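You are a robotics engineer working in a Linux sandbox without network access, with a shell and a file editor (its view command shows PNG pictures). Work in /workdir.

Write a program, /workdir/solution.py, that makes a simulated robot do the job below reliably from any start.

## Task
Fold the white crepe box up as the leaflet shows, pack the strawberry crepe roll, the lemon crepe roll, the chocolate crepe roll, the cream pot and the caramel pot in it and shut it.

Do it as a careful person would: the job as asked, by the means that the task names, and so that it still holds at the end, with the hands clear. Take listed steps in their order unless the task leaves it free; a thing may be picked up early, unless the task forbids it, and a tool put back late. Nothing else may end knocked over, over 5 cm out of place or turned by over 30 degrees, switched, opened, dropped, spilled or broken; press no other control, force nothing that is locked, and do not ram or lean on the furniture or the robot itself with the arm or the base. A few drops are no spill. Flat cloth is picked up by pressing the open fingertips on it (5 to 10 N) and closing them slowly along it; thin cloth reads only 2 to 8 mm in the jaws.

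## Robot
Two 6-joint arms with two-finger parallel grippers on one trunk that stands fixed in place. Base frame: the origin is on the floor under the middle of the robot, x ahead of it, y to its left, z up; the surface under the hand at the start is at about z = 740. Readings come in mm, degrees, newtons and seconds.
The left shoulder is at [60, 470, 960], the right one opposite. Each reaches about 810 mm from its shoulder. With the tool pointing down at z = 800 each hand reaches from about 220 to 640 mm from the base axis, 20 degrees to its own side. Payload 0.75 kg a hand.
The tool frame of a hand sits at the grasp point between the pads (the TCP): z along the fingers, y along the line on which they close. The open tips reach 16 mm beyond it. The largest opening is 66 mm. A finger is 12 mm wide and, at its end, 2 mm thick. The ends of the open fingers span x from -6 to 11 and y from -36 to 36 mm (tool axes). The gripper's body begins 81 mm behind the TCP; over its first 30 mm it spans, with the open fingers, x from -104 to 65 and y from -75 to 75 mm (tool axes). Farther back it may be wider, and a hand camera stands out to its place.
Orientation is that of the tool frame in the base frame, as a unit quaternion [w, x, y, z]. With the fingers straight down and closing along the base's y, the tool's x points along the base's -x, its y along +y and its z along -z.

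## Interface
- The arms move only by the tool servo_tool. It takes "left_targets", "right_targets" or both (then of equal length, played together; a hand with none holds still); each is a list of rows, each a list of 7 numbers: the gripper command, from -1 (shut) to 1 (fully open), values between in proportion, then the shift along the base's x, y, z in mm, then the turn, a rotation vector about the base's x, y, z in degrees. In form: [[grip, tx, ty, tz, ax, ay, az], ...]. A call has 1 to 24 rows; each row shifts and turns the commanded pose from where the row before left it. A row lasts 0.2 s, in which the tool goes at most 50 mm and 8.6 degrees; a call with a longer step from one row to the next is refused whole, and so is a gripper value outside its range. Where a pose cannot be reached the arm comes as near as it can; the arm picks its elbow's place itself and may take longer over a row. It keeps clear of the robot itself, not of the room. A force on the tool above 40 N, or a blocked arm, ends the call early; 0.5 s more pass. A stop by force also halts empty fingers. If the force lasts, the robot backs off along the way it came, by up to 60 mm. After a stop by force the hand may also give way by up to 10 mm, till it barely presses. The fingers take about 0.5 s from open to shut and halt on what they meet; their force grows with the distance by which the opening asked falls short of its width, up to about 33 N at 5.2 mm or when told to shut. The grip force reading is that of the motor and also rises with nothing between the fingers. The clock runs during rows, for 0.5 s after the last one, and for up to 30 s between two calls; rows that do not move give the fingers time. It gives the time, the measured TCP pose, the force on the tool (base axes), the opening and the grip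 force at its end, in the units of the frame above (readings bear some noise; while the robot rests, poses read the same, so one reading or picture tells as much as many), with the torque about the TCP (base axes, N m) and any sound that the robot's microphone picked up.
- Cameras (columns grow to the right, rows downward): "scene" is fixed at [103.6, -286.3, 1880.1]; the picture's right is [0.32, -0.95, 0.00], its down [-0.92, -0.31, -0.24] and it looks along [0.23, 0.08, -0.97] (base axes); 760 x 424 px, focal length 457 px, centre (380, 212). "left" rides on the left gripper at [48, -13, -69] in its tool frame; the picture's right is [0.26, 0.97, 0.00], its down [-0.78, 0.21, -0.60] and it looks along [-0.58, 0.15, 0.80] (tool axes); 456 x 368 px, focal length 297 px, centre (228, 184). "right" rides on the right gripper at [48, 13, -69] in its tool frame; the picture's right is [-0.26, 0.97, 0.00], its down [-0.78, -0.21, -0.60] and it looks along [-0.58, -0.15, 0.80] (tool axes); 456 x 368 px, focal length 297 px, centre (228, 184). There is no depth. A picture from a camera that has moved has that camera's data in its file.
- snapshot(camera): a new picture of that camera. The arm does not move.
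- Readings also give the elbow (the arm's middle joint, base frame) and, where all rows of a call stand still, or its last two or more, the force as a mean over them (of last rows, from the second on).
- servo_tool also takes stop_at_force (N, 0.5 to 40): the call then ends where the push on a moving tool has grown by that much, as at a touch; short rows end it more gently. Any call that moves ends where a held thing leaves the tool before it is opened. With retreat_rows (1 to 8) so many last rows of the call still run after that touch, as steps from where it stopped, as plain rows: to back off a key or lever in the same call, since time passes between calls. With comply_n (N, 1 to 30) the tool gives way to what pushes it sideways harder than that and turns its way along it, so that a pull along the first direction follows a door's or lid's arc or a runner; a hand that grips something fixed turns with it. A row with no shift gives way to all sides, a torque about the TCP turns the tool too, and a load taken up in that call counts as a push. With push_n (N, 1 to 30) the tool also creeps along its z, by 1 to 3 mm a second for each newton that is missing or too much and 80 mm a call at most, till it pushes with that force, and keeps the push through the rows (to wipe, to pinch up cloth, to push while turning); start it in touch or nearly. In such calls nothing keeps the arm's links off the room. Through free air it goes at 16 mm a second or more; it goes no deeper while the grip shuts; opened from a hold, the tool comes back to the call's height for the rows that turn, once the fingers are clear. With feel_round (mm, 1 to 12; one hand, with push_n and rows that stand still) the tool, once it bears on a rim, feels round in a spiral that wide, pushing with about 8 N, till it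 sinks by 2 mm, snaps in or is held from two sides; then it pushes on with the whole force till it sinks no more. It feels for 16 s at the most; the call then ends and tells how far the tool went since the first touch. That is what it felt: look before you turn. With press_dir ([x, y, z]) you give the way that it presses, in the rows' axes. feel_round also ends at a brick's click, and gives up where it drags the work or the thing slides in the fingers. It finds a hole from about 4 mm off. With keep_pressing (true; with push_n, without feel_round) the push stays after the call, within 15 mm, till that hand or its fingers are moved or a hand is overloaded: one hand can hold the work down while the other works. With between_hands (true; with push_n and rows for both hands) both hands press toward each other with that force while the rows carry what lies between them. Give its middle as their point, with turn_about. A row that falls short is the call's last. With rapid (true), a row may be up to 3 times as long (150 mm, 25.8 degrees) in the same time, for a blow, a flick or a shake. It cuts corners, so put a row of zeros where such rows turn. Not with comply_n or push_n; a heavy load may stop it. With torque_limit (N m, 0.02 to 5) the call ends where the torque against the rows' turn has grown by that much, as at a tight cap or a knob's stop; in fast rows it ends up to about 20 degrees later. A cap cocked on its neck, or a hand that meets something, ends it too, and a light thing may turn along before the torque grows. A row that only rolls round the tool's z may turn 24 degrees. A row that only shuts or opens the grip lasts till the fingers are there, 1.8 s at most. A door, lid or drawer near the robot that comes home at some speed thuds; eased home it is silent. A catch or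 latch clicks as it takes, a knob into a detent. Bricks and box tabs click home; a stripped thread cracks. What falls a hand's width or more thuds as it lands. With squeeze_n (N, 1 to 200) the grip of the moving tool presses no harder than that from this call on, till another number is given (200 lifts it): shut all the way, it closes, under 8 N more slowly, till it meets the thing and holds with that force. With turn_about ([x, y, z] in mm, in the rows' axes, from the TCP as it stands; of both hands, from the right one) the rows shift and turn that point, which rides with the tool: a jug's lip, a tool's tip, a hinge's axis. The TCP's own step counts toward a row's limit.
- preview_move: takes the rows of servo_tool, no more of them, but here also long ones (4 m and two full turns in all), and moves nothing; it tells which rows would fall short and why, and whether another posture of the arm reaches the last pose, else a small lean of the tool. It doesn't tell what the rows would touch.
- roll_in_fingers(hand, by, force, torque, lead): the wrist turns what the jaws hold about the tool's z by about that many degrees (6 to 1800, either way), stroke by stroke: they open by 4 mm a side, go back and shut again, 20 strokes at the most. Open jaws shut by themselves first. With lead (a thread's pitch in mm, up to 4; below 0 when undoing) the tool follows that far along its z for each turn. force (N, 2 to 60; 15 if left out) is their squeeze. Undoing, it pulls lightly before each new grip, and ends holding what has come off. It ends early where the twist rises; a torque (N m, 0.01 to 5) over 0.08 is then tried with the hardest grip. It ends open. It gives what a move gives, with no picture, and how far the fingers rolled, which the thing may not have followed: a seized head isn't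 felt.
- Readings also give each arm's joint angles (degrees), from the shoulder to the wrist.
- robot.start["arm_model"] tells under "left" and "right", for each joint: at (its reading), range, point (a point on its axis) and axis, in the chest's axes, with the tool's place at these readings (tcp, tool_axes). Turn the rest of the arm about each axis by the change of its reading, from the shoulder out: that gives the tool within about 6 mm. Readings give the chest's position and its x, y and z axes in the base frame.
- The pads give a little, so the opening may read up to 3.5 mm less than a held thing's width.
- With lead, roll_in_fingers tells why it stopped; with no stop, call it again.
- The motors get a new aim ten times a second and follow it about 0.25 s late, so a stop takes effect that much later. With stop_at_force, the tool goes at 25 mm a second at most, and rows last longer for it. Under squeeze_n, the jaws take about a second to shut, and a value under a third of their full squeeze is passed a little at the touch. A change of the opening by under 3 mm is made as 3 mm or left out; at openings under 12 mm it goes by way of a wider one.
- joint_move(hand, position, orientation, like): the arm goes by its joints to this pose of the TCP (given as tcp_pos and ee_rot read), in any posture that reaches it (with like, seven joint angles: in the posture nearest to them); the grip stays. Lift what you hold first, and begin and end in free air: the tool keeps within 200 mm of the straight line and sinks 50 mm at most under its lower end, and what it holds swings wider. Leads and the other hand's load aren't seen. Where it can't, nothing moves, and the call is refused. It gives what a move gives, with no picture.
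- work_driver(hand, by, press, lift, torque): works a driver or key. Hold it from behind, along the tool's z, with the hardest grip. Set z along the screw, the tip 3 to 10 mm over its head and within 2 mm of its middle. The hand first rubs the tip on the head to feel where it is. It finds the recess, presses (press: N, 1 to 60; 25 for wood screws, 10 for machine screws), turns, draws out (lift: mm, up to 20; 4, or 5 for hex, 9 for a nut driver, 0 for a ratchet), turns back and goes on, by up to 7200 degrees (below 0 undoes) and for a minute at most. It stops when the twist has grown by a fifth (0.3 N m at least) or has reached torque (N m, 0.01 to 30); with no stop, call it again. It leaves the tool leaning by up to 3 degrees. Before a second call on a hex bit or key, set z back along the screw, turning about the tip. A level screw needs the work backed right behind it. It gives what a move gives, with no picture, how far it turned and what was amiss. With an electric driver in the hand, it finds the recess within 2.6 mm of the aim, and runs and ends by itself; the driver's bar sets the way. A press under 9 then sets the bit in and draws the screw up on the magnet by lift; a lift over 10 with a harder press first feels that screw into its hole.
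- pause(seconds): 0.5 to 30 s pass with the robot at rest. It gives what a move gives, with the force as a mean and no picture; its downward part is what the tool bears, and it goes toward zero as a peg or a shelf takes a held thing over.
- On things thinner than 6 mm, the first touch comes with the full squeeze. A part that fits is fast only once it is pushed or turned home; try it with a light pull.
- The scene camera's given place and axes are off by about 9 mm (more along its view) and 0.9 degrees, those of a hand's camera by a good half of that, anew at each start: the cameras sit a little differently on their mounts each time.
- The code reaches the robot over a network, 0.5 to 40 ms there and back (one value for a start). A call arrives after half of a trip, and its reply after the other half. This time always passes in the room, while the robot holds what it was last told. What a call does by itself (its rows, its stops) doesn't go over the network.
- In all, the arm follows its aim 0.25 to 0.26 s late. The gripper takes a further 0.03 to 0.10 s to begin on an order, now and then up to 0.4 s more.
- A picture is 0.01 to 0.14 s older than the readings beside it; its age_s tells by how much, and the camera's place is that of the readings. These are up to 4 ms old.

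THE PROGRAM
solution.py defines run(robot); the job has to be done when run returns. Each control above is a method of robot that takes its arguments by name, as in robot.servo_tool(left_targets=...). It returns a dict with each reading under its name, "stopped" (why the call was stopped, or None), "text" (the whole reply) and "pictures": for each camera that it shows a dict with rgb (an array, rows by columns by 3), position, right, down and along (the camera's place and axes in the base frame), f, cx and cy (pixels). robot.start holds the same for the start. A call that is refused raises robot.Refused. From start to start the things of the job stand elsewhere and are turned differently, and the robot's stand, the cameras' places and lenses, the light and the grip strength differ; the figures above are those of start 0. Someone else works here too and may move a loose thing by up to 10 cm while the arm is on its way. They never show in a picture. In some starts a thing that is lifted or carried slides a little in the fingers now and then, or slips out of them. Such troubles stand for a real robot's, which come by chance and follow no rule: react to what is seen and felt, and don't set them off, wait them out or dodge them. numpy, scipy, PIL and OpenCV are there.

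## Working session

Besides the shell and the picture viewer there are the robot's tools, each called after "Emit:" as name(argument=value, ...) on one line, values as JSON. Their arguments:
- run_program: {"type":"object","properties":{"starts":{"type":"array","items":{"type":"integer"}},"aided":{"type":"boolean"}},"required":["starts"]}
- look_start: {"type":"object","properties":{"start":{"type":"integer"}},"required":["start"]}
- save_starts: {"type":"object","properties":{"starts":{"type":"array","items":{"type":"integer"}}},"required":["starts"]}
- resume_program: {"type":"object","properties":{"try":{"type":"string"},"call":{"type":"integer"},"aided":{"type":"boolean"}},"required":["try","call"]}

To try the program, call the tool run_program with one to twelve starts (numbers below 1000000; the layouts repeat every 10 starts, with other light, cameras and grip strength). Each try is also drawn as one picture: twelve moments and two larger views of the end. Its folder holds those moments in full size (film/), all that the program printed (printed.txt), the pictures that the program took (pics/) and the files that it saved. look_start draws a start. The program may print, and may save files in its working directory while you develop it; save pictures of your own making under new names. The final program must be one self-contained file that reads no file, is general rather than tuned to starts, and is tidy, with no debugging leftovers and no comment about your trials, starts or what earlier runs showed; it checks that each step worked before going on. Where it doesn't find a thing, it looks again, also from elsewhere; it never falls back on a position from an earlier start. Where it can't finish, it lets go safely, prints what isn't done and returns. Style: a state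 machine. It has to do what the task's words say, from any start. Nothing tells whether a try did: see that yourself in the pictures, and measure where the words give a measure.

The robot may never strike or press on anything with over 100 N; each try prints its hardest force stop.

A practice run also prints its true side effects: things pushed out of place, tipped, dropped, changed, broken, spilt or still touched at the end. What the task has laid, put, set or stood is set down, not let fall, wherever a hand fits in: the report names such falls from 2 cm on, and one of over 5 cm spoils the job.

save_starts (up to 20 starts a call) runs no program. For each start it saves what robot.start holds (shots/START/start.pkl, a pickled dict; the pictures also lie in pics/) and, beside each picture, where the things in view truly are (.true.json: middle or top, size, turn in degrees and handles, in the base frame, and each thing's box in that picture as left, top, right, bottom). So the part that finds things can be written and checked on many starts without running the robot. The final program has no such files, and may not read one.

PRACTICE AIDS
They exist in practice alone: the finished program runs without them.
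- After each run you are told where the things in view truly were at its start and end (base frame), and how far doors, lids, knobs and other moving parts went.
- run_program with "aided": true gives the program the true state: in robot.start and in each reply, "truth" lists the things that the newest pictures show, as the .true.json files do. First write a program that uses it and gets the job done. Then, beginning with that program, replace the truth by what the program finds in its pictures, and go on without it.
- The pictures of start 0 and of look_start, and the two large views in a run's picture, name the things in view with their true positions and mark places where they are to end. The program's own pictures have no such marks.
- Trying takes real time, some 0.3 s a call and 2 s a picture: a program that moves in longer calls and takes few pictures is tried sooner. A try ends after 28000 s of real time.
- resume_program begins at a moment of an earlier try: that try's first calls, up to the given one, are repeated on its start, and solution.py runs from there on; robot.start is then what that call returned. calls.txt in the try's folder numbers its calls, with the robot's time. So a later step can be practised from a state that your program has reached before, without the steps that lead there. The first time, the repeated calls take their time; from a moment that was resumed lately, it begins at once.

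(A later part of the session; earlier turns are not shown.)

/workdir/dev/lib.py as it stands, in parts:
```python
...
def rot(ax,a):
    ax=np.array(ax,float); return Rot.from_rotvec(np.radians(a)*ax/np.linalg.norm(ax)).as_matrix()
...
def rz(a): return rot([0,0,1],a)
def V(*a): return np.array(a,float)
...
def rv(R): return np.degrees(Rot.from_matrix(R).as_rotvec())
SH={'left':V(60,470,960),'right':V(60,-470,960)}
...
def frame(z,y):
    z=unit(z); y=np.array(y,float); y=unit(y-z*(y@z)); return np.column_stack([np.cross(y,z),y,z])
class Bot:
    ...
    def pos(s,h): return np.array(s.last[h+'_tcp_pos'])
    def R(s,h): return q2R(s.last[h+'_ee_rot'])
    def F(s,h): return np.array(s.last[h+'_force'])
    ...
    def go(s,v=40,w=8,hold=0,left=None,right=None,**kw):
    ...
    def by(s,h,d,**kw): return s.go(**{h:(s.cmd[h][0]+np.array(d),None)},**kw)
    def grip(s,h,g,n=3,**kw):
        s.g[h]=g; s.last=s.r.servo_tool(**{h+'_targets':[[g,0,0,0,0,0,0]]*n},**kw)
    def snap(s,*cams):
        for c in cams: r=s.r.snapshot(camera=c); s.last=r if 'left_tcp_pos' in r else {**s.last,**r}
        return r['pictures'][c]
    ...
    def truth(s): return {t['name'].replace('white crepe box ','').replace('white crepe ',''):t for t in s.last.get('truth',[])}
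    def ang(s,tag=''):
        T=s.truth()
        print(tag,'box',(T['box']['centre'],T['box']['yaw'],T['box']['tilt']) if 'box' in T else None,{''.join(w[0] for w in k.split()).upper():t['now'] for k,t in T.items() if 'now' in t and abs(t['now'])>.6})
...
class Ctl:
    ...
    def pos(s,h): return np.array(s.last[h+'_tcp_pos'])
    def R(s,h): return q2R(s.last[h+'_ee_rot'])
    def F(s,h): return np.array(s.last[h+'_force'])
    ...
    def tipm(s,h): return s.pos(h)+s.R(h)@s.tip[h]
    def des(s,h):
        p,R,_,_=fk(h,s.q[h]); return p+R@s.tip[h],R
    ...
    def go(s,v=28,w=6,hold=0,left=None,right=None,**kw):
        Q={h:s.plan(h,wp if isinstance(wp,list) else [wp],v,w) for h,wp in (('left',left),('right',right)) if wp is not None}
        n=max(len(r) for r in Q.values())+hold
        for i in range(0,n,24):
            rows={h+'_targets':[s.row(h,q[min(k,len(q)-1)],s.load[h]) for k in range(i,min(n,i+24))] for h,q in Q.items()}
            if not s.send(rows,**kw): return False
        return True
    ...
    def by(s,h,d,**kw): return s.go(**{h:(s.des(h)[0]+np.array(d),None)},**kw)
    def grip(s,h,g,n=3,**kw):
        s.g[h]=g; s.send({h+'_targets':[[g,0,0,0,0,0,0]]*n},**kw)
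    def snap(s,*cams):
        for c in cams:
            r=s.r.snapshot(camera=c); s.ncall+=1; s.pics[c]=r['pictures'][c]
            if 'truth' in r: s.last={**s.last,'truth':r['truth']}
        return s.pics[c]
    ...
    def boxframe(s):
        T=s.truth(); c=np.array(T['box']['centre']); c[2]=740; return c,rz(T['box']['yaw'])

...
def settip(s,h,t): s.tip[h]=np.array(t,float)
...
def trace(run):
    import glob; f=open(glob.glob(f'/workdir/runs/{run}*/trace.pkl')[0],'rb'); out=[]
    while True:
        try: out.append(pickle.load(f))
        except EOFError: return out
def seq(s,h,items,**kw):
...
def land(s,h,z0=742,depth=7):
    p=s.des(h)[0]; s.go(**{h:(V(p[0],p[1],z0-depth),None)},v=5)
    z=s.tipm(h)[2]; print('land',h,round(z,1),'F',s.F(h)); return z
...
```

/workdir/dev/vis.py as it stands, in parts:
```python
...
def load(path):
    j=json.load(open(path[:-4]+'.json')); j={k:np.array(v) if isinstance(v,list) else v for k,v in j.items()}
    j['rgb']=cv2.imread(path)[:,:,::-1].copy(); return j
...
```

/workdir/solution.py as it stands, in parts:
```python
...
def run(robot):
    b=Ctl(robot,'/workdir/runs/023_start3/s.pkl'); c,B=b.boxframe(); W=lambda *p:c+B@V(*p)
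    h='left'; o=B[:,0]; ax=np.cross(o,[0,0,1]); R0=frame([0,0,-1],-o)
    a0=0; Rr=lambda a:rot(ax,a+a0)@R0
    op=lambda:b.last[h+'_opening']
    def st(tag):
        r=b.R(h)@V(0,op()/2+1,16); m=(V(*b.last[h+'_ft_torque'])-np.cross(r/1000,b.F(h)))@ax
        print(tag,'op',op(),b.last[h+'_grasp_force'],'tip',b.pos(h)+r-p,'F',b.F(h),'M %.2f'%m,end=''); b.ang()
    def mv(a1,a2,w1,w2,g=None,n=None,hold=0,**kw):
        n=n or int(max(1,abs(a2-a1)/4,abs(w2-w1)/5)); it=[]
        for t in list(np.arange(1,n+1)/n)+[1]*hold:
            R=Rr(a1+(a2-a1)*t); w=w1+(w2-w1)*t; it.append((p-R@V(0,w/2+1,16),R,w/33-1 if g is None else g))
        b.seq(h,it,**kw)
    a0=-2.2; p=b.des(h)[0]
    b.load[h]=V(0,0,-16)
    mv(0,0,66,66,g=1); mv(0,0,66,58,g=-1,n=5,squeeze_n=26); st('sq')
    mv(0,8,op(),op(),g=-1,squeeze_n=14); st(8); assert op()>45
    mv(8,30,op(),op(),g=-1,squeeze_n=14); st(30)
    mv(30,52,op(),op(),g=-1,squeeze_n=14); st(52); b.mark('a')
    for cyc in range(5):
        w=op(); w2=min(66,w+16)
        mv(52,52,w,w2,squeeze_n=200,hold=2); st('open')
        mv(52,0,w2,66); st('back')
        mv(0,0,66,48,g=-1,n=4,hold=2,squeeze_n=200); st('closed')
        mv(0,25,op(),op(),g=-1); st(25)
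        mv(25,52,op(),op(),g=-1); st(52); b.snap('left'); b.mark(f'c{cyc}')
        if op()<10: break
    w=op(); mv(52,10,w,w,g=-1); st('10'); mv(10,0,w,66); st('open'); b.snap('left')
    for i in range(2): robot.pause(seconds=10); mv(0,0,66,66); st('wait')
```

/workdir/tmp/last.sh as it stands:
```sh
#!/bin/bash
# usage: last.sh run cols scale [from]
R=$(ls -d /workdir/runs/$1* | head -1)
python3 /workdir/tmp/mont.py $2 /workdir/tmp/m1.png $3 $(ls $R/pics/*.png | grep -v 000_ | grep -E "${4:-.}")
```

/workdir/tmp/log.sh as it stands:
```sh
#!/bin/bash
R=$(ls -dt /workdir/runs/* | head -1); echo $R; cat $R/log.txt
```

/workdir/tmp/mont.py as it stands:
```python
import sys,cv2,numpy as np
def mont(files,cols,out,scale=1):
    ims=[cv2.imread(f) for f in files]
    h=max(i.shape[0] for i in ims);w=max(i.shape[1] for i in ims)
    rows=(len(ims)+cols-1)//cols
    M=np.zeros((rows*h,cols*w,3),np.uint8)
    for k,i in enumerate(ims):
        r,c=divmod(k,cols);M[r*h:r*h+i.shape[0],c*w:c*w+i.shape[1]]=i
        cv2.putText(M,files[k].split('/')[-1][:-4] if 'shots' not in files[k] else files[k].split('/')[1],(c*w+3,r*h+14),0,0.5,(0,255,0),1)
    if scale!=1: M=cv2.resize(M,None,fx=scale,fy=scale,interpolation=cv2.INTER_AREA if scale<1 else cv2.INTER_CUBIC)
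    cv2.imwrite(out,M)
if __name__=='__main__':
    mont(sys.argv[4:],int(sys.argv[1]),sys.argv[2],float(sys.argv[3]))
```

```bash
cd /workdir; tmp/log.sh | cut -c1-170
```

```text
/workdir/runs/025_start3
sq op 50.9 25.8 tip [-3.9 -2.9  3.3] F [-8.3  6.  26.5] M 0.01 box ([479.0, 132.0, 742.0], -176.0, 0) {}
8 op 17.3 0.0 tip [-11.3   0.    2.9] F [ 0.9  0.2 17.5] M 0.21 box ([474.0, 133.0, 742.0], -176.0, 0) {}
Traceback (most recent call last):
  File "/workdir/dev/lib.py", line 185, in run
    try: f(robot)
         ~^^^^^^^
  File "solution.py", line 20, in run
    mv(0,8,op(),op(),g=-1,squeeze_n=14); st(8); assert op()>45
                                                       ^^^^^^^
AssertionError
```

```bash
cd /workdir; python3 - <<'E'
s=open('solution.py').read()
a=s.index("    mv(0,0,66,66,g=1)")
s=s[:a]+"""    mv(0,0,66,66,g=1); st('press'); mv(0,0,66,58,g=-1,n=5,squeeze_n=11); st('sq'); b.snap('left')
    for a in range(0,14):
        mv(a,a+1,op(),op(),g=-1,squeeze_n=11); st(a+1); print('   rot',rv(b.R(h)@R0.T))
        if op()<45: break
    b.snap('left')
"""
open('solution.py','w').write(s)
E
```

```text
(no output)
```

Emit:
resume_program(try="023_start3", call=14, aided=true)

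```text
start 3: the program ran to its end; ended at 28 s after 12 calls; force stops 0; side effects: takeaway is still touched; picture: runs/026_start3/film.png
truly, at the start (base frame, mm): white crepe box middle [446.0, 94.0, 741.0], turned -174.0 degrees; strawberry crepe roll middle [510.0, 460.0, 750.0], turned 2.0 degrees; white crepe box inside top [446.0, 93.0, 743.0], turned -174.0 degrees; lemon crepe roll middle [376.0, 347.0, 750.0], turned 18.0 degrees; chocolate crepe roll middle [641.0, -338.0, 750.0], turned 161.0 degrees; cream pot middle [482.0, -394.0, 750.0], turned 10.0 degrees; caramel pot middle [545.0, -498.0, 750.0], turned -169.0 degrees; white crepe box right side middle [319.0, 81.0, 741.0], turned to 0.0 degrees (shut 90.0, open 0.0); white crepe box right back ear middle [332.0, -51.0, 741.0], turned to 0.0 degrees (shut 90.0, open 0.0); white crepe box right lid wing middle [356.0, -181.0, 741.0], turned to 0.0 degrees (shut 90.0, open 0.0); white crepe box right front ear middle [305.0, 213.0, 741.0], turned to -0.0 degrees (shut 90.0, open 0.0); white crepe box back wall middle [460.0, -38.0, 741.0], turned to -0.0 degrees (shut 90.0, open 0.0); white crepe box front wall middle [433.0, 227.0, 741.0], turned to -0.0 degrees (shut 90.0, open 0.0); white crepe box lid middle [473.0, -166.0, 741.0], turned to 0.0 degrees (shut 90.0, open 0.0); white crepe box wall top middle [430.0, 257.0, 741.0], turned to -0.0 degrees (shut 90.0, open 0.0); white crepe box inner wall middle [427.0, 286.0, 741.0], turned to 0.0 degrees (shut 90.0, open 0.0)
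truly, at the end (base frame, mm): white crepe box middle [477.0, 132.0, 742.0], turned -176.0 degrees; strawberry crepe roll middle [510.0, 460.0, 750.0], turned 2.0 degrees; white crepe box inside top [477.0, 131.0, 743.0], turned -176.0 degrees; lemon crepe roll middle [376.0, 362.0, 750.0], turned 11.0 degrees; chocolate crepe roll middle [641.0, -338.0, 750.0], turned 161.0 degrees; cream pot middle [482.0, -394.0, 750.0], turned 10.0 degrees; caramel pot middle [545.0, -498.0, 750.0], turned -169.0 degrees; white crepe box right front ear middle [340.0, 255.0, 742.0], turned to 0.1 degrees (shut 90.0, open 0.0); white crepe box right side middle [349.0, 123.0, 742.0], turned to 0.4 degrees (shut 90.0, open 0.0); white crepe box front wall middle [467.0, 265.0, 742.0], turned to 0.1 degrees (shut 90.0, open 0.0); white crepe box wall top middle [465.0, 295.0, 742.0], turned to 0.0 degrees (shut 90.0, open 0.0); white crepe box inner wall middle [463.0, 324.0, 742.0], turned to -0.0 degrees (shut 90.0, open 0.0); white crepe box right back ear middle [359.0, -9.0, 742.0], turned to 0.2 degrees (shut 90.0, open 0.0); white crepe box back wall middle [487.0, -1.0, 742.0], turned to 0.0 degrees (shut 90.0, open 0.0); white crepe box left front ear middle [595.0, 274.0, 742.0], turned to 0.0 degrees (shut 90.0, open 0.0); white crepe box left side middle [605.0, 142.0, 742.0], turned to 0.0 degrees (shut 90.0, open 0.0)
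truly, parts that move: white crepe box right side turns from 90 (shut) to 0 (open) degrees: 0 at the start, 0 to 6.1 on the way, 0.4 at the end; white crepe box right back ear turns from 90 (shut) to 0 (open) degrees: 0 at the start, 0 to 0.2 on the way, 0.2 at the end; white crepe box right lid wing turns from 90 (shut) to 0 (open) degrees: 0 at the start, 0 to 0 on the way, 0 at the end; white crepe box right front ear turns from 90 (shut) to 0 (open) degrees: -0 at the start, -0 to 0.1 on the way, 0.1 at the end; white crepe box back wall turns from 90 (shut) to 0 (open) degrees: -0 at the start, -0 to -0 on the way, 0 at the end; white crepe box front wall turns from 90 (shut) to 0 (open) degrees: -0 at the start, -0 to 0.1 on the way, 0.1 at the end; white crepe box lid turns from 90 (shut) to 0 (open) degrees: 0 at the start, 0 to 0 on the way, 0 at the end; white crepe box wall top turns from 90 (shut) to 0 (open) degrees: -0 at the start, -0 to -0 on the way, 0 at the end
```

```bash
cd /workdir; tmp/log.sh | cut -c1-170; bash tmp/last.sh 026 3 1.1
```

```text
/workdir/runs/026_start3
press op 65.6 0.1 tip [ 2.2 -2.2  4. ] F [-4.2  3.2 25.4] M 0.28 box ([479.0, 132.0, 742.0], -176.0, 0) {}
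sq op 56.6 9.1 tip [ 1.8 -2.   3.7] F [-5.4  5.2 24.2] M -0.03 box ([479.0, 132.0, 742.0], -176.0, 0) {}
1 op 56.6 9.1 tip [ 1.8 -1.8  3.6] F [-8.1  5.8 25.4] M -0.19 box ([479.0, 132.0, 742.0], -176.0, 0) {}
   rot [-0.3 -1.7 -1. ]
2 op 55.7 9.8 tip [ 1.5 -1.3  3.5] F [-6.2  5.8 25.6] M -0.28 box ([479.0, 132.0, 742.0], -176.0, 0) {'RS': 0.9}
   rot [-0.4 -0.6 -0.8]
3 op 55.7 9.6 tip [ 1.5 -1.1  3.4] F [-6.5  7.2 25.2] M -0.28 box ([479.0, 132.0, 742.0], -176.0, 0) {'RS': 1.7}
   rot [-0.4  0.2 -0.8]
4 op 55.4 9.2 tip [ 1.4 -1.2  3.3] F [-6.   5.5 23.2] M -0.30 box ([479.0, 132.0, 742.0], -176.0, 0) {'RS': 2.8}
   rot [-0.5  1.3 -0.7]
5 op 55.4 8.8 tip [ 1.5 -1.   3.1] F [-5.9  6.2 24.4] M -0.28 box ([479.0, 132.0, 741.0], -176.0, 0) {'RS': 4.0}
   rot [-0.6  2.4 -0.7]
6 op 55.4 8.9 tip [ 1.5 -0.7  3.2] F [-7.   6.3 24.4] M -0.33 box ([479.0, 132.0, 741.0], -176.0, 0) {'RS': 5.1}
   rot [-0.6  3.4 -0.7]
7 op 55.4 8.5 tip [ 1.5 -0.5  3. ] F [-6.4  4.2 21.5] M -0.38 box ([479.0, 132.0, 741.0], -176.0, 0) {'RS': 6.1}
   rot [-0.6  4.4 -0.5]
8 op 40.6 0.8 tip [-1.7  0.2  2.9] F [ 1.4  0.6 17.9] M 0.01 box ([477.0, 132.0, 742.0], -176.0, 0) {}
   rot [-1.1  5.4 -0.3]
```

View /workdir/tmp/m1.png

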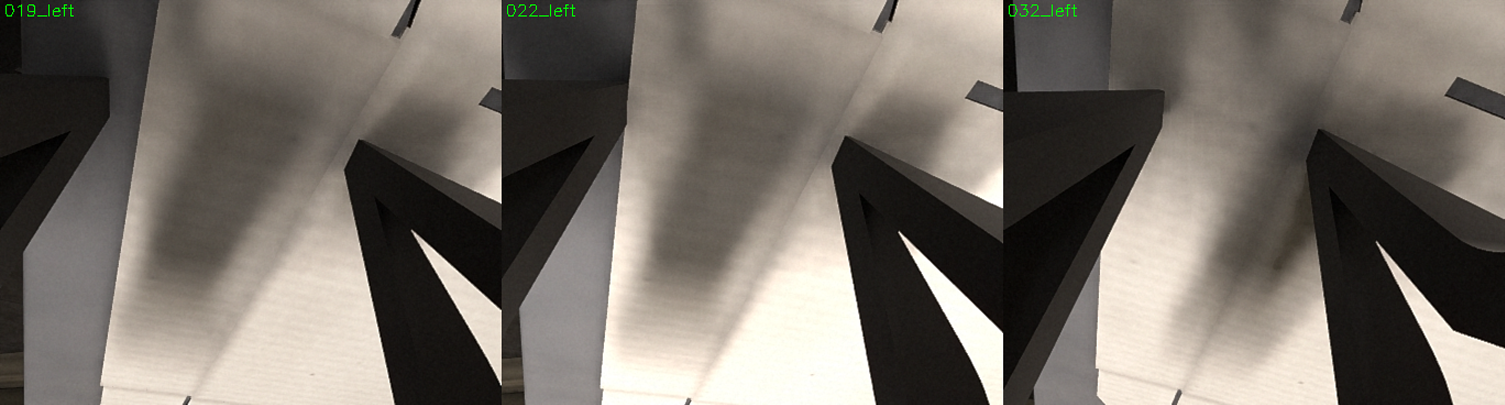

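```bash
cd /workdir; cat > solution.py <<'E'
import sys; sys.path.insert(0,'/workdir/dev')
from lib import *
@experiment
def run(robot):
    b=Ctl(robot,'/workdir/runs/023_start3/s.pkl'); h='left'
    op=lambda:b.last[h+'_opening']
    b.by(h,[0,0,12])
    for N,H,a0,pitch,yaw,X in [(12,6,-2.2,0,0,96),(12,0,-4,0,0,96),(12,0,-2.2,6,0,96),(12,0,-2.2,-6,0,96),(12,0,-2.2,0,6,96),(12,0,-2.2,0,-6,96),(12,0,-2.2,0,0,91),(22,0,-2.2,0,0,101)]:
        c,B=b.boxframe(); W=lambda *p:c+B@V(*p)
        o=B[:,0]; ax=np.cross(o,[0,0,1]); R0=rot(o,pitch)@rz(yaw)@frame([0,0,-1],-o)
        Rr=lambda a:rot(ax,a+a0)@R0
        def mv(a1,a2,w1,w2,g=None,n=None,hold=0,**kw):
            n=n or int(max(1,abs(a2-a1)/4,abs(w2-w1)/5)); it=[]
            for t in list(np.arange(1,n+1)/n)+[1]*hold:
                R=Rr(a1+(a2-a1)*t); w=w1+(w2-w1)*t; it.append((p-R@V(0,w/2+1,16),R,w/33-1 if g is None else g))
            b.seq(h,it,**kw)
        b.g[h]=1
        b.go(left=[(W(X-3,-70,14),Rr(0)),(W(X,-70,9),Rr(0)),(W(X,-70,0),Rr(0))],v=5); p=b.des(h)[0]
        b.load[h]=V(0,0,-14)
        mv(0,0,66,154-X,g=-1,n=5,squeeze_n=N); o0=op(); g0=b.last[h+'_grasp_force']; b.load[h]=V(0,0,-14)-o*H; best=0
        for a in range(0,16,2):
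            mv(a,a+2,op(),op(),g=-1,squeeze_n=N); best=max(best,b.truth()['right side']['now'])
            if op()<45: break
        print((N,H,a0,pitch,yaw,X),'op',o0,g0,'max',best,'slipped' if op()<45 else 'held')
        b.load[h]=V(0,0,0)
        if op()>45: mv(a+2,0,op(),op(),g=-1)
        b.settip(h,(0,op()/2+1,16)); b.by(h,[0,0,12]); b.grip(h,1); b.settip(h,(0,34,16)); b.ang()
E
```

```text
(no output)
```

Emit:
resume_program(try="023_start3", call=14, aided=true)

```text
start 3: the program ran to its end; ended at 98 s after 63 calls; force stops 0; side effects: none; picture: runs/027_start3/film.png
truly, at the start (base frame, mm): white crepe box middle [446.0, 94.0, 741.0], turned -174.0 degrees; strawberry crepe roll middle [510.0, 460.0, 750.0], turned 2.0 degrees; white crepe box inside top [446.0, 93.0, 743.0], turned -174.0 degrees; lemon crepe roll middle [376.0, 347.0, 750.0], turned 18.0 degrees; chocolate crepe roll middle [641.0, -338.0, 750.0], turned 161.0 degrees; cream pot middle [482.0, -394.0, 750.0], turned 10.0 degrees; caramel pot middle [545.0, -498.0, 750.0], turned -169.0 degrees; white crepe box right side middle [319.0, 81.0, 741.0], turned to 0.0 degrees (shut 90.0, open 0.0); white crepe box right back ear middle [332.0, -51.0, 741.0], turned to 0.0 degrees (shut 90.0, open 0.0); white crepe box right lid wing middle [356.0, -181.0, 741.0], turned to 0.0 degrees (shut 90.0, open 0.0); white crepe box right front ear middle [305.0, 213.0, 741.0], turned to -0.0 degrees (shut 90.0, open 0.0); white crepe box back wall middle [460.0, -38.0, 741.0], turned to -0.0 degrees (shut 90.0, open 0.0); white crepe box front wall middle [433.0, 227.0, 741.0], turned to -0.0 degrees (shut 90.0, open 0.0); white crepe box lid middle [473.0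, -166.0, 741.0], turned to 0.0 degrees (shut 90.0, open 0.0); white crepe box wall top middle [430.0, 257.0, 741.0], turned to -0.0 degrees (shut 90.0, open 0.0); white crepe box inner wall middle [427.0, 286.0, 741.0], turned to 0.0 degrees (shut 90.0, open 0.0)
truly, at the end (base frame, mm): white crepe box middle [447.0, 134.0, 741.0], turned -167.0 degrees; strawberry crepe roll middle [510.0, 460.0, 750.0], turned 2.0 degrees; white crepe box inside top [447.0, 133.0, 743.0], turned -167.0 degrees; lemon crepe roll middle [375.0, 362.0, 750.0], turned 11.0 degrees; chocolate crepe roll middle [641.0, -338.0, 750.0], turned 161.0 degrees; cream pot middle [482.0, -394.0, 750.0], turned 10.0 degrees; caramel pot middle [545.0, -498.0, 750.0], turned -169.0 degrees; white crepe box right front ear middle [292.0, 234.0, 742.0], turned to 0.3 degrees (shut 90.0, open 0.0); white crepe box right side middle [322.0, 105.0, 742.0], turned to 0.1 degrees (shut 90.0, open 0.0); white crepe box front wall middle [416.0, 264.0, 742.0], turned to 0.0 degrees (shut 90.0, open 0.0); white crepe box wall top middle [409.0, 293.0, 742.0], turned to -0.0 degrees (shut 90.0, open 0.0); white crepe box inner wall middle [403.0, 322.0, 742.0], turned to -0.0 degrees (shut 90.0, open 0.0); white crepe box right back ear middle [353.0, -24.0, 742.0], turned to 0.2 degrees (shut 90.0, open 0.0); white crepe box back wall middle [477.0, 5.0, 742.0], turned to 0.0 degrees (shut 90.0, open 0.0); white crepe box left front ear middle [541.0, 293.0, 742.0], turned to 0.0 degrees (shut 90.0, open 0.0); white crepe box left side middle [572.0, 164.0, 742.0], turned to 0.0 degrees (shut 90.0, open 0.0)
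truly, parts that move: white crepe box right side turns from 90 (shut) to 0 (open) degrees: 0 at the start, 0 to 13.9 on the way, 0.1 at the end; white crepe box right back ear turns from 90 (shut) to 0 (open) degrees: 0 at the start, 0 to 0.3 on the way, 0.2 at the end; white crepe box right lid wing turns from 90 (shut) to 0 (open) degrees: 0 at the start, 0 to 0 on the way, 0 at the end; white crepe box right front ear turns from 90 (shut) to 0 (open) degrees: -0 at the start, -0 to 0.3 on the way, 0.3 at the end; white crepe box back wall turns from 90 (shut) to 0 (open) degrees: -0 at the start, -0 to -0 on the way, 0 at the end; white crepe box front wall turns from 90 (shut) to 0 (open) degrees: -0 at the start, -0 to 0.1 on the way, 0 at the end; white crepe box lid turns from 90 (shut) to 0 (open) degrees: 0 at the start, 0 to 0 on the way, 0 at the end; white crepe box wall top turns from 90 (shut) to 0 (open) degrees: -0 at the start, -0 to -0 on the way, -0 at the end
```

```bash
cd /workdir; tmp/log.sh | cut -c1-170
```

```text
/workdir/runs/027_start3
(12, 6, -2.2, 0, 0, 96) op 55.0 10.3 max 3.1 slipped
 box ([481.0, 134.0, 741.0], -175.0, 0) {'RS': 0.9}
(12, 0, -4, 0, 0, 96) op 53.8 0.1 max 13.9 slipped
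 box ([478.0, 134.0, 741.0], -174.0, 0) {}
(12, 0, -2.2, 6, 0, 96) op 56.3 9.4 max 0 slipped
 box ([474.0, 135.0, 741.0], -173.0, 0) {}
(12, 0, -2.2, -6, 0, 96) op 55.0 10.1 max 6.7 slipped
 box ([469.0, 134.0, 742.0], -172.0, 0) {}
(12, 0, -2.2, 0, 6, 96) op 55.0 10.0 max 0 slipped
 box ([465.0, 133.0, 741.0], -172.0, 0) {}
(12, 0, -2.2, 0, -6, 96) op 56.3 9.6 max 2.8 slipped
 box ([460.0, 133.0, 742.0], -171.0, 0) {'RS': 0.8}
(12, 0, -2.2, 0, 0, 91) op 60.2 9.4 max 6.2 slipped
 box ([455.0, 133.0, 742.0], -170.0, 0) {}
(22, 0, -2.2, 0, 0, 101) op 51.2 19.0 max 9.5 slipped
 box ([447.0, 134.0, 741.0], -167.0, 0) {}
```

```bash
cd /workdir; python3 - <<'E'
s=open('solution.py').read()
a=s.index("    for N,H,a0"); e=s.index("        c,B=b.boxframe()")
s=s[:a]+"    for N,H,a0,pitch,yaw,X in [(n,0,a,0,0,98) for a in (-3,-3.6,-4.2,-4.8) for n in (10,20)]:\n"+s[e:]
s=s.replace("mv(0,0,66,154-X,g=-1,n=5,squeeze_n=N);","mv(0,0,66,154-X,g=-1,n=4,hold=3,squeeze_n=N); r=b.R(h)@V(0,op()/2+1,16); m=(V(*b.last[h+'_ft_torque'])-np.cross(r/1000,b.F(h)))@ax; print('M %.2f'%m,'z',(b.pos(h)+r)[2].round(1),rv(b.R(h)@R0.T)@ax);")
s=s.replace("for a in range(0,16,2):","for a in range(0,15,3):").replace("mv(a,a+2,op(),op(),g=-1,squeeze_n=N); best=max(best,b.truth()['right side']['now'])","mv(a,a+3,op(),op(),g=-1,squeeze_n=N); th=b.truth()['right side']['now']; best=max(best,th); print('  v %.1f'%(3.2+53*np.sin(np.radians(th))-((b.pos(h)+b.R(h)@V(0,-op()/2-1,16))[2]-740.1)),th,op(),end='')").replace("mv(a+2,0","mv(a+3,0")
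s=s.replace("b.settip(h,(0,34,16)); b.ang()","b.settip(h,(0,34,16)); c,B=b.boxframe(); b.go(left=[(W(140,-20,14),Rr(12)),(W(140,-20,-3),None),(W(140,-20,-3)+V(478,133,740)-c,None),(W(140,-20,16)+V(478,133,740)-c,None)],v=10); b.ang()")
open('solution.py','w').write(s)
E
```

```text
(no output)
```

Emit:
resume_program(try="023_start3", call=14, aided=true)

```text
start 3: the program ran to its end; ended at 26 s after 7 calls; force stops 0; side effects: none; picture: runs/028_start3/film.png
truly, at the start (base frame, mm): white crepe box middle [446.0, 94.0, 741.0], turned -174.0 degrees; strawberry crepe roll middle [510.0, 460.0, 750.0], turned 2.0 degrees; white crepe box inside top [446.0, 93.0, 743.0], turned -174.0 degrees; lemon crepe roll middle [376.0, 347.0, 750.0], turned 18.0 degrees; chocolate crepe roll middle [641.0, -338.0, 750.0], turned 161.0 degrees; cream pot middle [482.0, -394.0, 750.0], turned 10.0 degrees; caramel pot middle [545.0, -498.0, 750.0], turned -169.0 degrees; white crepe box right side middle [319.0, 81.0, 741.0], turned to 0.0 degrees (shut 90.0, open 0.0); white crepe box right back ear middle [332.0, -51.0, 741.0], turned to 0.0 degrees (shut 90.0, open 0.0); white crepe box right lid wing middle [356.0, -181.0, 741.0], turned to 0.0 degrees (shut 90.0, open 0.0); white crepe box right front ear middle [305.0, 213.0, 741.0], turned to -0.0 degrees (shut 90.0, open 0.0); white crepe box back wall middle [460.0, -38.0, 741.0], turned to -0.0 degrees (shut 90.0, open 0.0); white crepe box front wall middle [433.0, 227.0, 741.0], turned to -0.0 degrees (shut 90.0, open 0.0); white crepe box lid middle [473.0, -166.0, 741.0], turned to 0.0 degrees (shut 90.0, open 0.0); white crepe box wall top middle [430.0, 257.0, 741.0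], turned to -0.0 degrees (shut 90.0, open 0.0); white crepe box inner wall middle [427.0, 286.0, 741.0], turned to 0.0 degrees (shut 90.0, open 0.0)
truly, at the end (base frame, mm): white crepe box middle [478.0, 132.0, 742.0], turned -176.0 degrees; strawberry crepe roll middle [510.0, 460.0, 750.0], turned 2.0 degrees; white crepe box inside top [478.0, 130.0, 743.0], turned -176.0 degrees; lemon crepe roll middle [376.0, 362.0, 750.0], turned 11.0 degrees; chocolate crepe roll middle [641.0, -338.0, 750.0], turned 161.0 degrees; cream pot middle [482.0, -394.0, 750.0], turned 10.0 degrees; caramel pot middle [545.0, -498.0, 750.0], turned -169.0 degrees; white crepe box right front ear middle [340.0, 254.0, 742.0], turned to 0.1 degrees (shut 90.0, open 0.0); white crepe box right side middle [350.0, 122.0, 742.0], turned to 0.1 degrees (shut 90.0, open 0.0); white crepe box front wall middle [467.0, 265.0, 742.0], turned to 0.1 degrees (shut 90.0, open 0.0); white crepe box wall top middle [465.0, 294.0, 742.0], turned to 0.0 degrees (shut 90.0, open 0.0); white crepe box inner wall middle [463.0, 324.0, 742.0], turned to -0.0 degrees (shut 90.0, open 0.0); white crepe box right back ear middle [360.0, -10.0, 742.0], turned to 0.2 degrees (shut 90.0, open 0.0); white crepe box back wall middle [488.0, -1.0, 742.0], turned to -0.0 degrees (shut 90.0, open 0.0); white crepe box left front ear middle [595.0, 274.0, 742.0], turned to 0.0 degrees (shut 90.0, open 0.0); white crepe box left side middle [605.0, 141.0, 742.0], turned to 0.0 degrees (shut 90.0, open 0.0)
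truly, parts that move: white crepe box right side turns from 90 (shut) to 0 (open) degrees: 0 at the start, 0 to 6.3 on the way, 0.1 at the end; white crepe box right back ear turns from 90 (shut) to 0 (open) degrees: 0 at the start, 0 to 0.2 on the way, 0.2 at the end; white crepe box right lid wing turns from 90 (shut) to 0 (open) degrees: 0 at the start, 0 to 0 on the way, 0 at the end; white crepe box right front ear turns from 90 (shut) to 0 (open) degrees: -0 at the start, -0 to 0.1 on the way, 0.1 at the end; white crepe box back wall turns from 90 (shut) to 0 (open) degrees: -0 at the start, -0 to -0 on the way, -0 at the end; white crepe box front wall turns from 90 (shut) to 0 (open) degrees: -0 at the start, -0 to 0.1 on the way, 0.1 at the end; white crepe box lid turns from 90 (shut) to 0 (open) degrees: 0 at the start, 0 to 0 on the way, 0 at the end; white crepe box wall top turns from 90 (shut) to 0 (open) degrees: -0 at the start, -0 to -0 on the way, 0 at the end
ABORTED
```

```bash
cd /workdir; tmp/log.sh | cut -c1-200
```

```text
/workdir/runs/028_start3
M -0.18 z 743.0 -2.8501999967223153
  v 3.4 3.3 52.2  v 3.6 6.3 52.2!! 20 ['stopped in row 1 (left hand): the held thing left the tool; the commanded pose is now the measured one']
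ile "solution.py", line 22, in run
    mv(a,a+3,op(),op(),g=-1,squeeze_n=N); th=b.truth()['right side']['now']; best=max(best,th); print('  v %.1f'%(3.2+53*np.sin(np.radians(th))-((b.pos(h)+b.R(h)@V(0,-op()/2-1,16))[2]-740.1)),th,op(),
    ~~^^^^^^^^^^^^^^^^^^^^^^^^^^^^^^^^^^
  File "solution.py", line 16, in mv
    b.seq(h,it,**kw)
    ~~~~~^^^^^^^^^^^
  File "/workdir/dev/lib.py", line 212, in seq
    if not s.send({h+'_targets':rows},**kw): return False
           ~~~~~~^^^^^^^^^^^^^^^^^^^^^^^^^^
  File "/workdir/dev/lib.py", line 151, in send
    if 'stop_at_force' not in kw: s.snap('scene'); raise Abort()
                                                   ^^^^^^^^^^^^^
lib.Abort
```

```bash
cd /workdir; sed -i "s/if 'stop_at_force' not in kw: s.snap('scene'); raise Abort()/if 'stop_at_force' not in kw and 'held thing' not in str(s.last['stopped']): s.snap('scene'); raise Abort()/" dev/lib.py; python3 - <<'E'
s=open('solution.py').read()
s=s.replace("b=Ctl(robot,'/workdir/runs/023_start3/s.pkl'); h='left'","""b=Ctl(robot); h='left'; c,B=b.boxframe(); W=lambda *p:c+B@V(*p); o=B[:,0]; ax=np.cross(o,[0,0,1]); R0=frame([0,0,-1],-o); Rr=lambda a:rot(ax,a)@R0
    b.settip(h,(0,34,16)); X,Y=95,-70
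    b.go(left=(W(X,Y,90),Rr(0)),right=(V(330,-400,1000),None)); b.snap('left')
    b.go(left=(W(0,0,12),Rr(0)),v=20); b.land(h,743,8); b.by(h,[40,45,0],v=10); b.by(h,[0,0,35]); c,B=b.boxframe()
    b.go(left=(W(X,Y,12),Rr(6)),v=15); z1=b.land(h,743,6)
    b.go(left=(W(X,Y,25),Rr(-10)),v=15); b.land(h,752,6); z2=(b.pos(h)+b.R(h)@V(0,-34,16))[2]; print('z',z1,z2)
    dz=z2-z1""")
s=s.replace("[(n,0,a,0,0,98) for a in (-3,-3.6,-4.2,-4.8) for n in (10,20)]","[(n,0,np.degrees(dz/53)+a,0,0,98) for a in (0,-.8) for n in (10,20)]").replace("-740.1","-z2")
open('solution.py','w').write(s)
E
cat > tmp/log.sh <<'E'
#!/bin/bash
N=$(ls -d /workdir/runs/* | xargs -n1 basename | cut -d_ -f1 | sort -n | tail -1)
for R in /workdir/runs/${N}_*; do echo $R; cat $R/log.txt; done
E
```

```text
(no output)
```

Emit:
run_program(starts=[3,13], aided=true)

```text
start 3: the program ran to its end; ended at 69 s after 42 calls; force stops 0; side effects: none; picture: runs/029_start3/film.png
truly, at the start (base frame, mm): white crepe box middle [446.0, 94.0, 741.0], turned -174.0 degrees; strawberry crepe roll middle [510.0, 460.0, 750.0], turned 2.0 degrees; white crepe box inside top [446.0, 93.0, 743.0], turned -174.0 degrees; lemon crepe roll middle [376.0, 347.0, 750.0], turned 18.0 degrees; chocolate crepe roll middle [641.0, -338.0, 750.0], turned 161.0 degrees; cream pot middle [482.0, -394.0, 750.0], turned 10.0 degrees; caramel pot middle [545.0, -498.0, 750.0], turned -169.0 degrees; white crepe box right side middle [319.0, 81.0, 741.0], turned to 0.0 degrees (shut 90.0, open 0.0); white crepe box right back ear middle [332.0, -51.0, 741.0], turned to 0.0 degrees (shut 90.0, open 0.0); white crepe box right lid wing middle [356.0, -181.0, 741.0], turned to 0.0 degrees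 (shut 90.0, open 0.0); white crepe box right front ear middle [305.0, 213.0, 741.0], turned to -0.0 degrees (shut 90.0, open 0.0); white crepe box back wall middle [460.0, -38.0, 741.0], turned to -0.0 degrees (shut 90.0, open 0.0); white crepe box front wall middle [433.0, 227.0, 741.0], turned to -0.0 degrees (shut 90.0, open 0.0); white crepe box lid middle [473.0, -166.0, 741.0], turned to 0.0 degrees (shut 90.0, open 0.0); white crepe box wall top middle [430.0, 257.0, 741.0], turned to -0.0 degrees (shut 90.0, open 0.0); white crepe box inner wall middle [427.0, 286.0, 741.0], turned to 0.0 degrees (shut 90.0, open 0.0)
truly, at the end (base frame, mm): white crepe box middle [474.0, 125.0, 742.0], turned -169.0 degrees; strawberry crepe roll middle [510.0, 460.0, 750.0], turned 2.0 degrees; white crepe box inside top [474.0, 124.0, 743.0], turned -169.0 degrees; lemon crepe roll middle [376.0, 350.0, 750.0], turned 17.0 degrees; chocolate crepe roll middle [641.0, -338.0, 750.0], turned 161.0 degrees; cream pot middle [482.0, -394.0, 750.0], turned 10.0 degrees; caramel pot middle [545.0, -498.0, 750.0], turned -169.0 degrees; white crepe box right side middle [348.0, 102.0, 742.0], turned to -0.0 degrees (shut 90.0, open 0.0); white crepe box right front ear middle [324.0, 232.0, 742.0], turned to 0.4 degrees (shut 90.0, open 0.0); white crepe box right back ear middle [372.0, -28.0, 742.0], turned to 0.4 degrees (shut 90.0, open 0.0); white crepe box front wall middle [450.0, 256.0, 742.0], turned to 0.2 degrees (shut 90.0, open 0.0); white crepe box wall top middle [444.0, 286.0, 742.0], turned to -0.0 degrees (shut 90.0, open 0.0); white crepe box back wall middle [498.0, -6.0, 742.0], turned to -0.0 degrees (shut 90.0, open 0.0); white crepe box inner wall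 middle [439.0, 315.0, 742.0], turned to -0.0 degrees (shut 90.0, open 0.0); white crepe box right lid wing middle [406.0, -157.0, 742.0], turned to 0.1 degrees (shut 90.0, open 0.0); white crepe box left side middle [600.0, 149.0, 742.0], turned to 0.0 degrees (shut 90.0, open 0.0)
truly, parts that move: white crepe box right side turns from 90 (shut) to 0 (open) degrees: 0 at the start, 0 to 6.5 on the way, -0 at the end; white crepe box right back ear turns from 90 (shut) to 0 (open) degrees: 0 at the start, 0 to 0.4 on the way, 0.4 at the end; white crepe box right lid wing turns from 90 (shut) to 0 (open) degrees: 0 at the start, 0 to 0.1 on the way, 0.1 at the end; white crepe box right front ear turns from 90 (shut) to 0 (open) degrees: -0 at the start, -0 to 0.4 on the way, 0.4 at the end; white crepe box back wall turns from 90 (shut) to 0 (open) degrees: -0 at the start, -0 to -0 on the way, -0 at the end; white crepe box front wall turns from 90 (shut) to 0 (open) degrees: -0 at the start, -0 to 0.2 on the way, 0.2 at the end; white crepe box lid turns from 90 (shut) to 0 (open) degrees: 0 at the start, 0 to 0 on the way, 0 at the end; white crepe box wall top turns from 90 (shut) to 0 (open) degrees: -0 at the start, -0 to -0 on the way, -0 at the end

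start 13: the program ran to its end; ended at 74 s after 45 calls; force stops 0; side effects: none; picture: runs/029_start13/film.png
truly, at the start (base frame, mm): white crepe box middle [446.0, 94.0, 741.0], turned -174.0 degrees; strawberry crepe roll middle [510.0, 460.0, 750.0], turned 2.0 degrees; white crepe box inside top [446.0, 93.0, 743.0], turned -174.0 degrees; lemon crepe roll middle [376.0, 348.0, 750.0], turned 18.0 degrees; chocolate crepe roll middle [641.0, -338.0, 750.0], turned 161.0 degrees; cream pot middle [482.0, -394.0, 750.0], turned 10.0 degrees; caramel pot middle [545.0, -498.0, 750.0], turned -169.0 degrees; white crepe box front wall middle [433.0, 227.0, 741.0], turned to -0.0 degrees (shut 90.0, open 0.0); white crepe box right side middle [319.0, 81.0, 741.0], turned to 0.0 degrees (shut 90.0, open 0.0); white crepe box right front ear middle [305.0, 213.0, 741.0], turned to -0.0 degrees (shut 90.0, open 0.0); white crepe box wall top middle [430.0, 257.0, 741.0], turned to -0.0 degrees (shut 90.0, open 0.0); white crepe box right lid wing middle [356.0, -181.0, 741.0], turned to 0.0 degrees (shut 90.0, open 0.0); white crepe box inner wall middle [427.0, 286.0, 741.0], turned to 0.0 degrees (shut 90.0, open 0.0); white crepe box lid middle [473.0, -166.0, 741.0], turned to 0.0 degrees (shut 90.0, open 0.0); white crepe box right back ear middle [332.0, -51.0, 741.0], turned to 0.0 degrees (shut 90.0, open 0.0); white crepe box left side middle [574.0, 107.0, 741.0], turned to 0.0 degrees (shut 90.0, open 0.0)
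truly, at the end (base frame, mm): white crepe box middle [475.0, 127.0, 742.0], turned -168.0 degrees; strawberry crepe roll middle [510.0, 460.0, 750.0], turned 2.0 degrees; white crepe box inside top [475.0, 125.0, 743.0], turned -168.0 degrees; lemon crepe roll middle [376.0, 350.0, 750.0], turned 16.0 degrees; chocolate crepe roll middle [641.0, -338.0, 750.0], turned 161.0 degrees; cream pot middle [482.0, -394.0, 750.0], turned 10.0 degrees; caramel pot middle [545.0, -498.0, 750.0], turned -169.0 degrees; white crepe box right side middle [349.0, 101.0, 742.0], turned to -0.0 degrees (shut 90.0, open 0.0); white crepe box right front ear middle [322.0, 230.0, 742.0], turned to 0.3 degrees (shut 90.0, open 0.0); white crepe box right back ear middle [377.0, -29.0, 742.0], turned to 0.2 degrees (shut 90.0, open 0.0); white crepe box front wall middle [447.0, 257.0, 742.0], turned to 0.1 degrees (shut 90.0, open 0.0); white crepe box wall top middle [441.0, 287.0, 742.0], turned to -0.0 degrees (shut 90.0, open 0.0); white crepe box back wall middle [502.0, -4.0, 742.0], turned to -0.0 degrees (shut 90.0, open 0.0); white crepe box inner wall middle [435.0, 315.0, 742.0], turned to -0.0 degrees (shut 90.0, open 0.0); white crepe box right lid wing middle [413.0, -157.0, 742.0], turned to 0.1 degrees (shut 90.0, open 0.0); white crepe box left side middle [600.0, 153.0, 742.0], turned to 0.0 degrees (shut 90.0, open 0.0)
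truly, parts that move: white crepe box front wall turns from 90 (shut) to 0 (open) degrees: -0 at the start, -0 to 0.2 on the way, 0.1 at the end; white crepe box right side turns from 90 (shut) to 0 (open) degrees: 0 at the start, 0 to 11.5 on the way, -0 at the end; white crepe box right front ear turns from 90 (shut) to 0 (open) degrees: -0 at the start, -0 to 0.3 on the way, 0.3 at the end; white crepe box wall top turns from 90 (shut) to 0 (open) degrees: -0 at the start, -0 to -0 on the way, -0 at the end; white crepe box right lid wing turns from 90 (shut) to 0 (open) degrees: 0 at the start, 0 to 0.1 on the way, 0.1 at the end; white crepe box inner wall turns from 90 (shut) to 0 (open) degrees: 0 at the start, 0 to 0 on the way, -0 at the end; white crepe box lid turns from 90 (shut) to 0 (open) degrees: 0 at the start, 0 to 0 on the way, 0 at the end; white crepe box right back ear turns from 90 (shut) to 0 (open) degrees: 0 at the start, 0 to 0.2 on the way, 0.2 at the end
```

```bash
cd /workdir; tmp/log.sh | cut -c1-200
```

```text
/workdir/runs/029_start13
land left 743.5 F [-6.1  5.6 12. ]
land left 742.7 F [-2.2  3.1 14.6]
land left 751.5 F [-4.1  5.2 19.8]
z 742.6718854068611 739.9765334360878
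M -0.12 z 743.5 -2.5892690706956416
  v -0.1 0.0 41.4(10, 0, np.float64(-2.913816834482547), 0, 0, 98) op 54.5 8.8 max 0 slipped
 box ([475.0, 123.0, 741.0], -173.0, 0) {}
M -0.15 z 743.5 -2.6189470593576556
  v 2.1 2.8 54.6  v 2.1 5.1 53.4  v 2.2 8.5 53.4  v 2.5 11.5 53.1  v -5.6 0.0 29.6(20, 0, np.float64(-2.913816834482547), 0, 0, 98) op 55.0 19.0 max 11.5 slipped
 box ([476.0, 127.0, 742.0], -170.0, 0) {}
M -0.14 z 743.6 -3.7279464968793463
  v 3.7 3.4 56.2  v 3.9 6.6 56.1  v 4.1 9.9 55.9  v -5.4 0.0 39.3(10, 0, np.float64(-3.7138168344825466), 0, 0, 98) op 56.3 8.6 max 9.9 slipped
 box ([474.0, 127.0, 742.0], -169.0, 0) {}
M -0.18 z 743.7 -3.434920878570434
  v 3.5 3.3 54.1  v 3.8 6.4 54.0  v 4.0 9.8 53.9  v -5.5 0.0 39.5(20, 0, np.float64(-3.7138168344825466), 0, 0, 98) op 54.2 18.2 max 9.8 slipped
 box ([475.0, 127.0, 742.0], -168.0, 0) {}
/workdir/runs/029_start3
land left 743.4 F [-9.   7.5 10. ]
land left 742.8 F [-1.6  3.3 15.3]
land left 751.7 F [-4.6  4.4 20.4]
z 742.7578587918142 739.9406214545695
M 0.21 z 743.0 -3.245590257438295
  v 3.4 3.3 52.5  v 3.8 6.5 52.5!! 16 ['stopped in row 1 (left hand): the held thing left the tool; the commanded pose is now the measured one']
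  v -2.6 0.1 32.6(10, 0, np.float64(-3.045581307750864), 0, 0, 98) op 52.8 8.5 max 6.5 slipped
 box ([471.0, 119.0, 742.0], -175.0, 0) {}
M -0.19 z 743.0 -3.090849135980772
  v 0.2 -0.0 12.5(20, 0, np.float64(-3.045581307750864), 0, 0, 98) op 35.2 8.9 max 0 slipped
 box ([481.0, 124.0, 742.0], -172.0, 0) {}
M 0.17 z 743.5 -3.9791372203855686
  v 3.7 3.2 51.5  v 3.8 5.8 51.5  v -3.5 0.1 48.6  v -4.4 0.1 36.2(10, 0, np.float64(-3.845581307750864), 0, 0, 98) op 51.5 8.8 max 5.8 slipped
 box ([477.0, 125.0, 741.0], -171.0, 0) {}
M 0.14 z 743.4 -4.07604126583211
  v 3.7 3.0 50.9  v 3.7 6.3 50.9  v -3.7 0.0 42.9(20, 0, np.float64(-3.845581307750864), 0, 0, 98) op 50.9 18.6 max 6.3 slipped
 box ([474.0, 125.0, 742.0], -169.0, 0) {}
```

```bash
cd /workdir; cat >> dev/lib.py <<'E'
def resume(robot,run,n):
    b=Ctl(robot); t=[x for x in trace(run) if x[0]<=n][-1]
    b.ncall,b.cmd,b.q,b.dir=n,t[1],t[2],t[3]; b.last={**t[4],**robot.start}
    for h in SH: b.g[h]=1. if b.last[h+'_opening']>62 else -1.
    return b
E
python3 - <<'E'
import sys; sys.path.insert(0,'dev')
from lib import *
np.set_printoptions(precision=2)
for n,cmd,q,d,l in trace('029_start3')[7:16]:
    print(n,l['t'],l['left_tcp_pos'],l['left_opening'],l['left_grasp_force'],l['left_force'],l['left_ft_torque'],l['left_joint angles'],[t['now'] for t in l['truth'] if t['name'].endswith('right side')])
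E
cat runs/029_start3/calls.txt | head -20 | cut -c1-150
```

```text
9 14.4 [333.6, 177.2, 774.6] 65.9 0.0 [5.1, -7.2, -4.0] [0.11, 0.11, 0.06] [51.0, 26.8, 0.0, 113.1, -14.0, 35.7, -22.1] [0.1]
10 15.8 [334.1, 177.2, 761.6] 65.9 0.0 [-4.6, 4.4, 20.4] [0.3, 0.91, 0.0] [51.0, 28.7, 0.0, 113.3, -15.3, 33.5, -21.2] [0.1]
11 16.6 [332.5, 178.7, 766.2] 65.9 0.1 [2.4, -3.4, -6.0] [-0.16, -0.04, 0.01] [50.9, 27.9, 0.0, 113.3, -14.2, 34.7, -22.3] [0.1]
12 18.4 [333.2, 178.4, 757.6] 65.9 0.1 [-1.9, 3.3, 11.8] [0.3, -0.17, 0.17] [48.0, 30.3, 0.0, 110.4, -3.8, 37.5, -33.5] [0.1]
13 20.3 [339.7, 179.3, 757.4] 52.8 8.5 [-6.4, 5.9, 26.2] [0.32, -0.42, 0.19] [47.3, 30.7, 0.0, 109.5, -4.1, 38.0, -34.0] [0.1]
14 21.1 [340.5, 179.9, 758.8] 52.5 8.8 [-10.3, 10.8, 26.5] [0.2, -0.85, 0.14] [46.0, 31.5, 0.0, 107.5, -0.3, 41.3, -38.2] [3.3]
15 21.8 [341.5, 180.7, 759.8] 52.5 8.7 [-11.5, 10.6, 27.6] [0.25, -0.83, 0.1] [44.7, 32.3, 0.0, 105.6, 3.1, 44.5, -41.9] [6.5]
16 23.5 [349.1, 182.1, 760.0] 32.6 0.0 [2.9, -2.3, 1.9] [0.05, 0.04, 0.01] [42.6, 33.5, 0.0, 103.3, 6.3, 47.1, -46.3] [0.1]
17 24.4 [352.3, 179.1, 778.0] 17.6 0.0 [0.0, -0.6, -5.9] [-0.08, 0.01, 0.02] [42.7, 31.2, 0.0, 102.9, 5.9, 48.9, -45.7] [0.1]
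1 3.4 s servo_tool
2 3.4 s snapshot
3 5.6 s servo_tool
4 6.9 s servo_tool
5 8.8 s servo_tool
6 9.8 s servo_tool
7 12.2 s servo_tool
8 13.3 s servo_tool
9 14.4 s servo_tool
10 15.8 s servo_tool
11 16.6 s servo_tool
12 18.4 s servo_tool
13 20.3 s servo_tool
14 21.1 s servo_tool
15 21.8 s servo_tool
16 23.5 s servo_tool
17 24.4 s servo_tool
18 25.9 s servo_tool
19 29.2 s servo_tool
20 32.8 s servo_tool
```

```bash
cd /workdir; cp solution.py dev/exp_trials.py; cat > solution.py <<'E'
import sys; sys.path.insert(0,'/workdir/dev')
from lib import *
@experiment
def run(robot):
    b=resume(robot,'029_start3',14); h='left'; c,B=b.boxframe(); o=B[:,0]; ax=np.cross(o,[0,0,1])
    op=lambda:b.last[h+'_opening']
    b.settip(h,(0,op()/2+1,16)); b.load[h]=V(0,0,-14); p,R=b.des(h)
    np.set_printoptions(precision=2)
    def st(): print(b.last['t'],b.truth()['right side']['now'],op(),b.last[h+'_grasp_force'],b.pos(h)+b.R(h)@V(0,-op()/2-1,16),b.tipm(h),rv(b.R(h)@R.T),b.F(h))
    for i in range(4): b.go(left=(p,R),hold=5); st()
    for a in np.arange(.5,12,.5):
        b.go(left=(p,rot(ax,a)@R)); st()
        if op()<48: break
E
```

```text
(no output)
```

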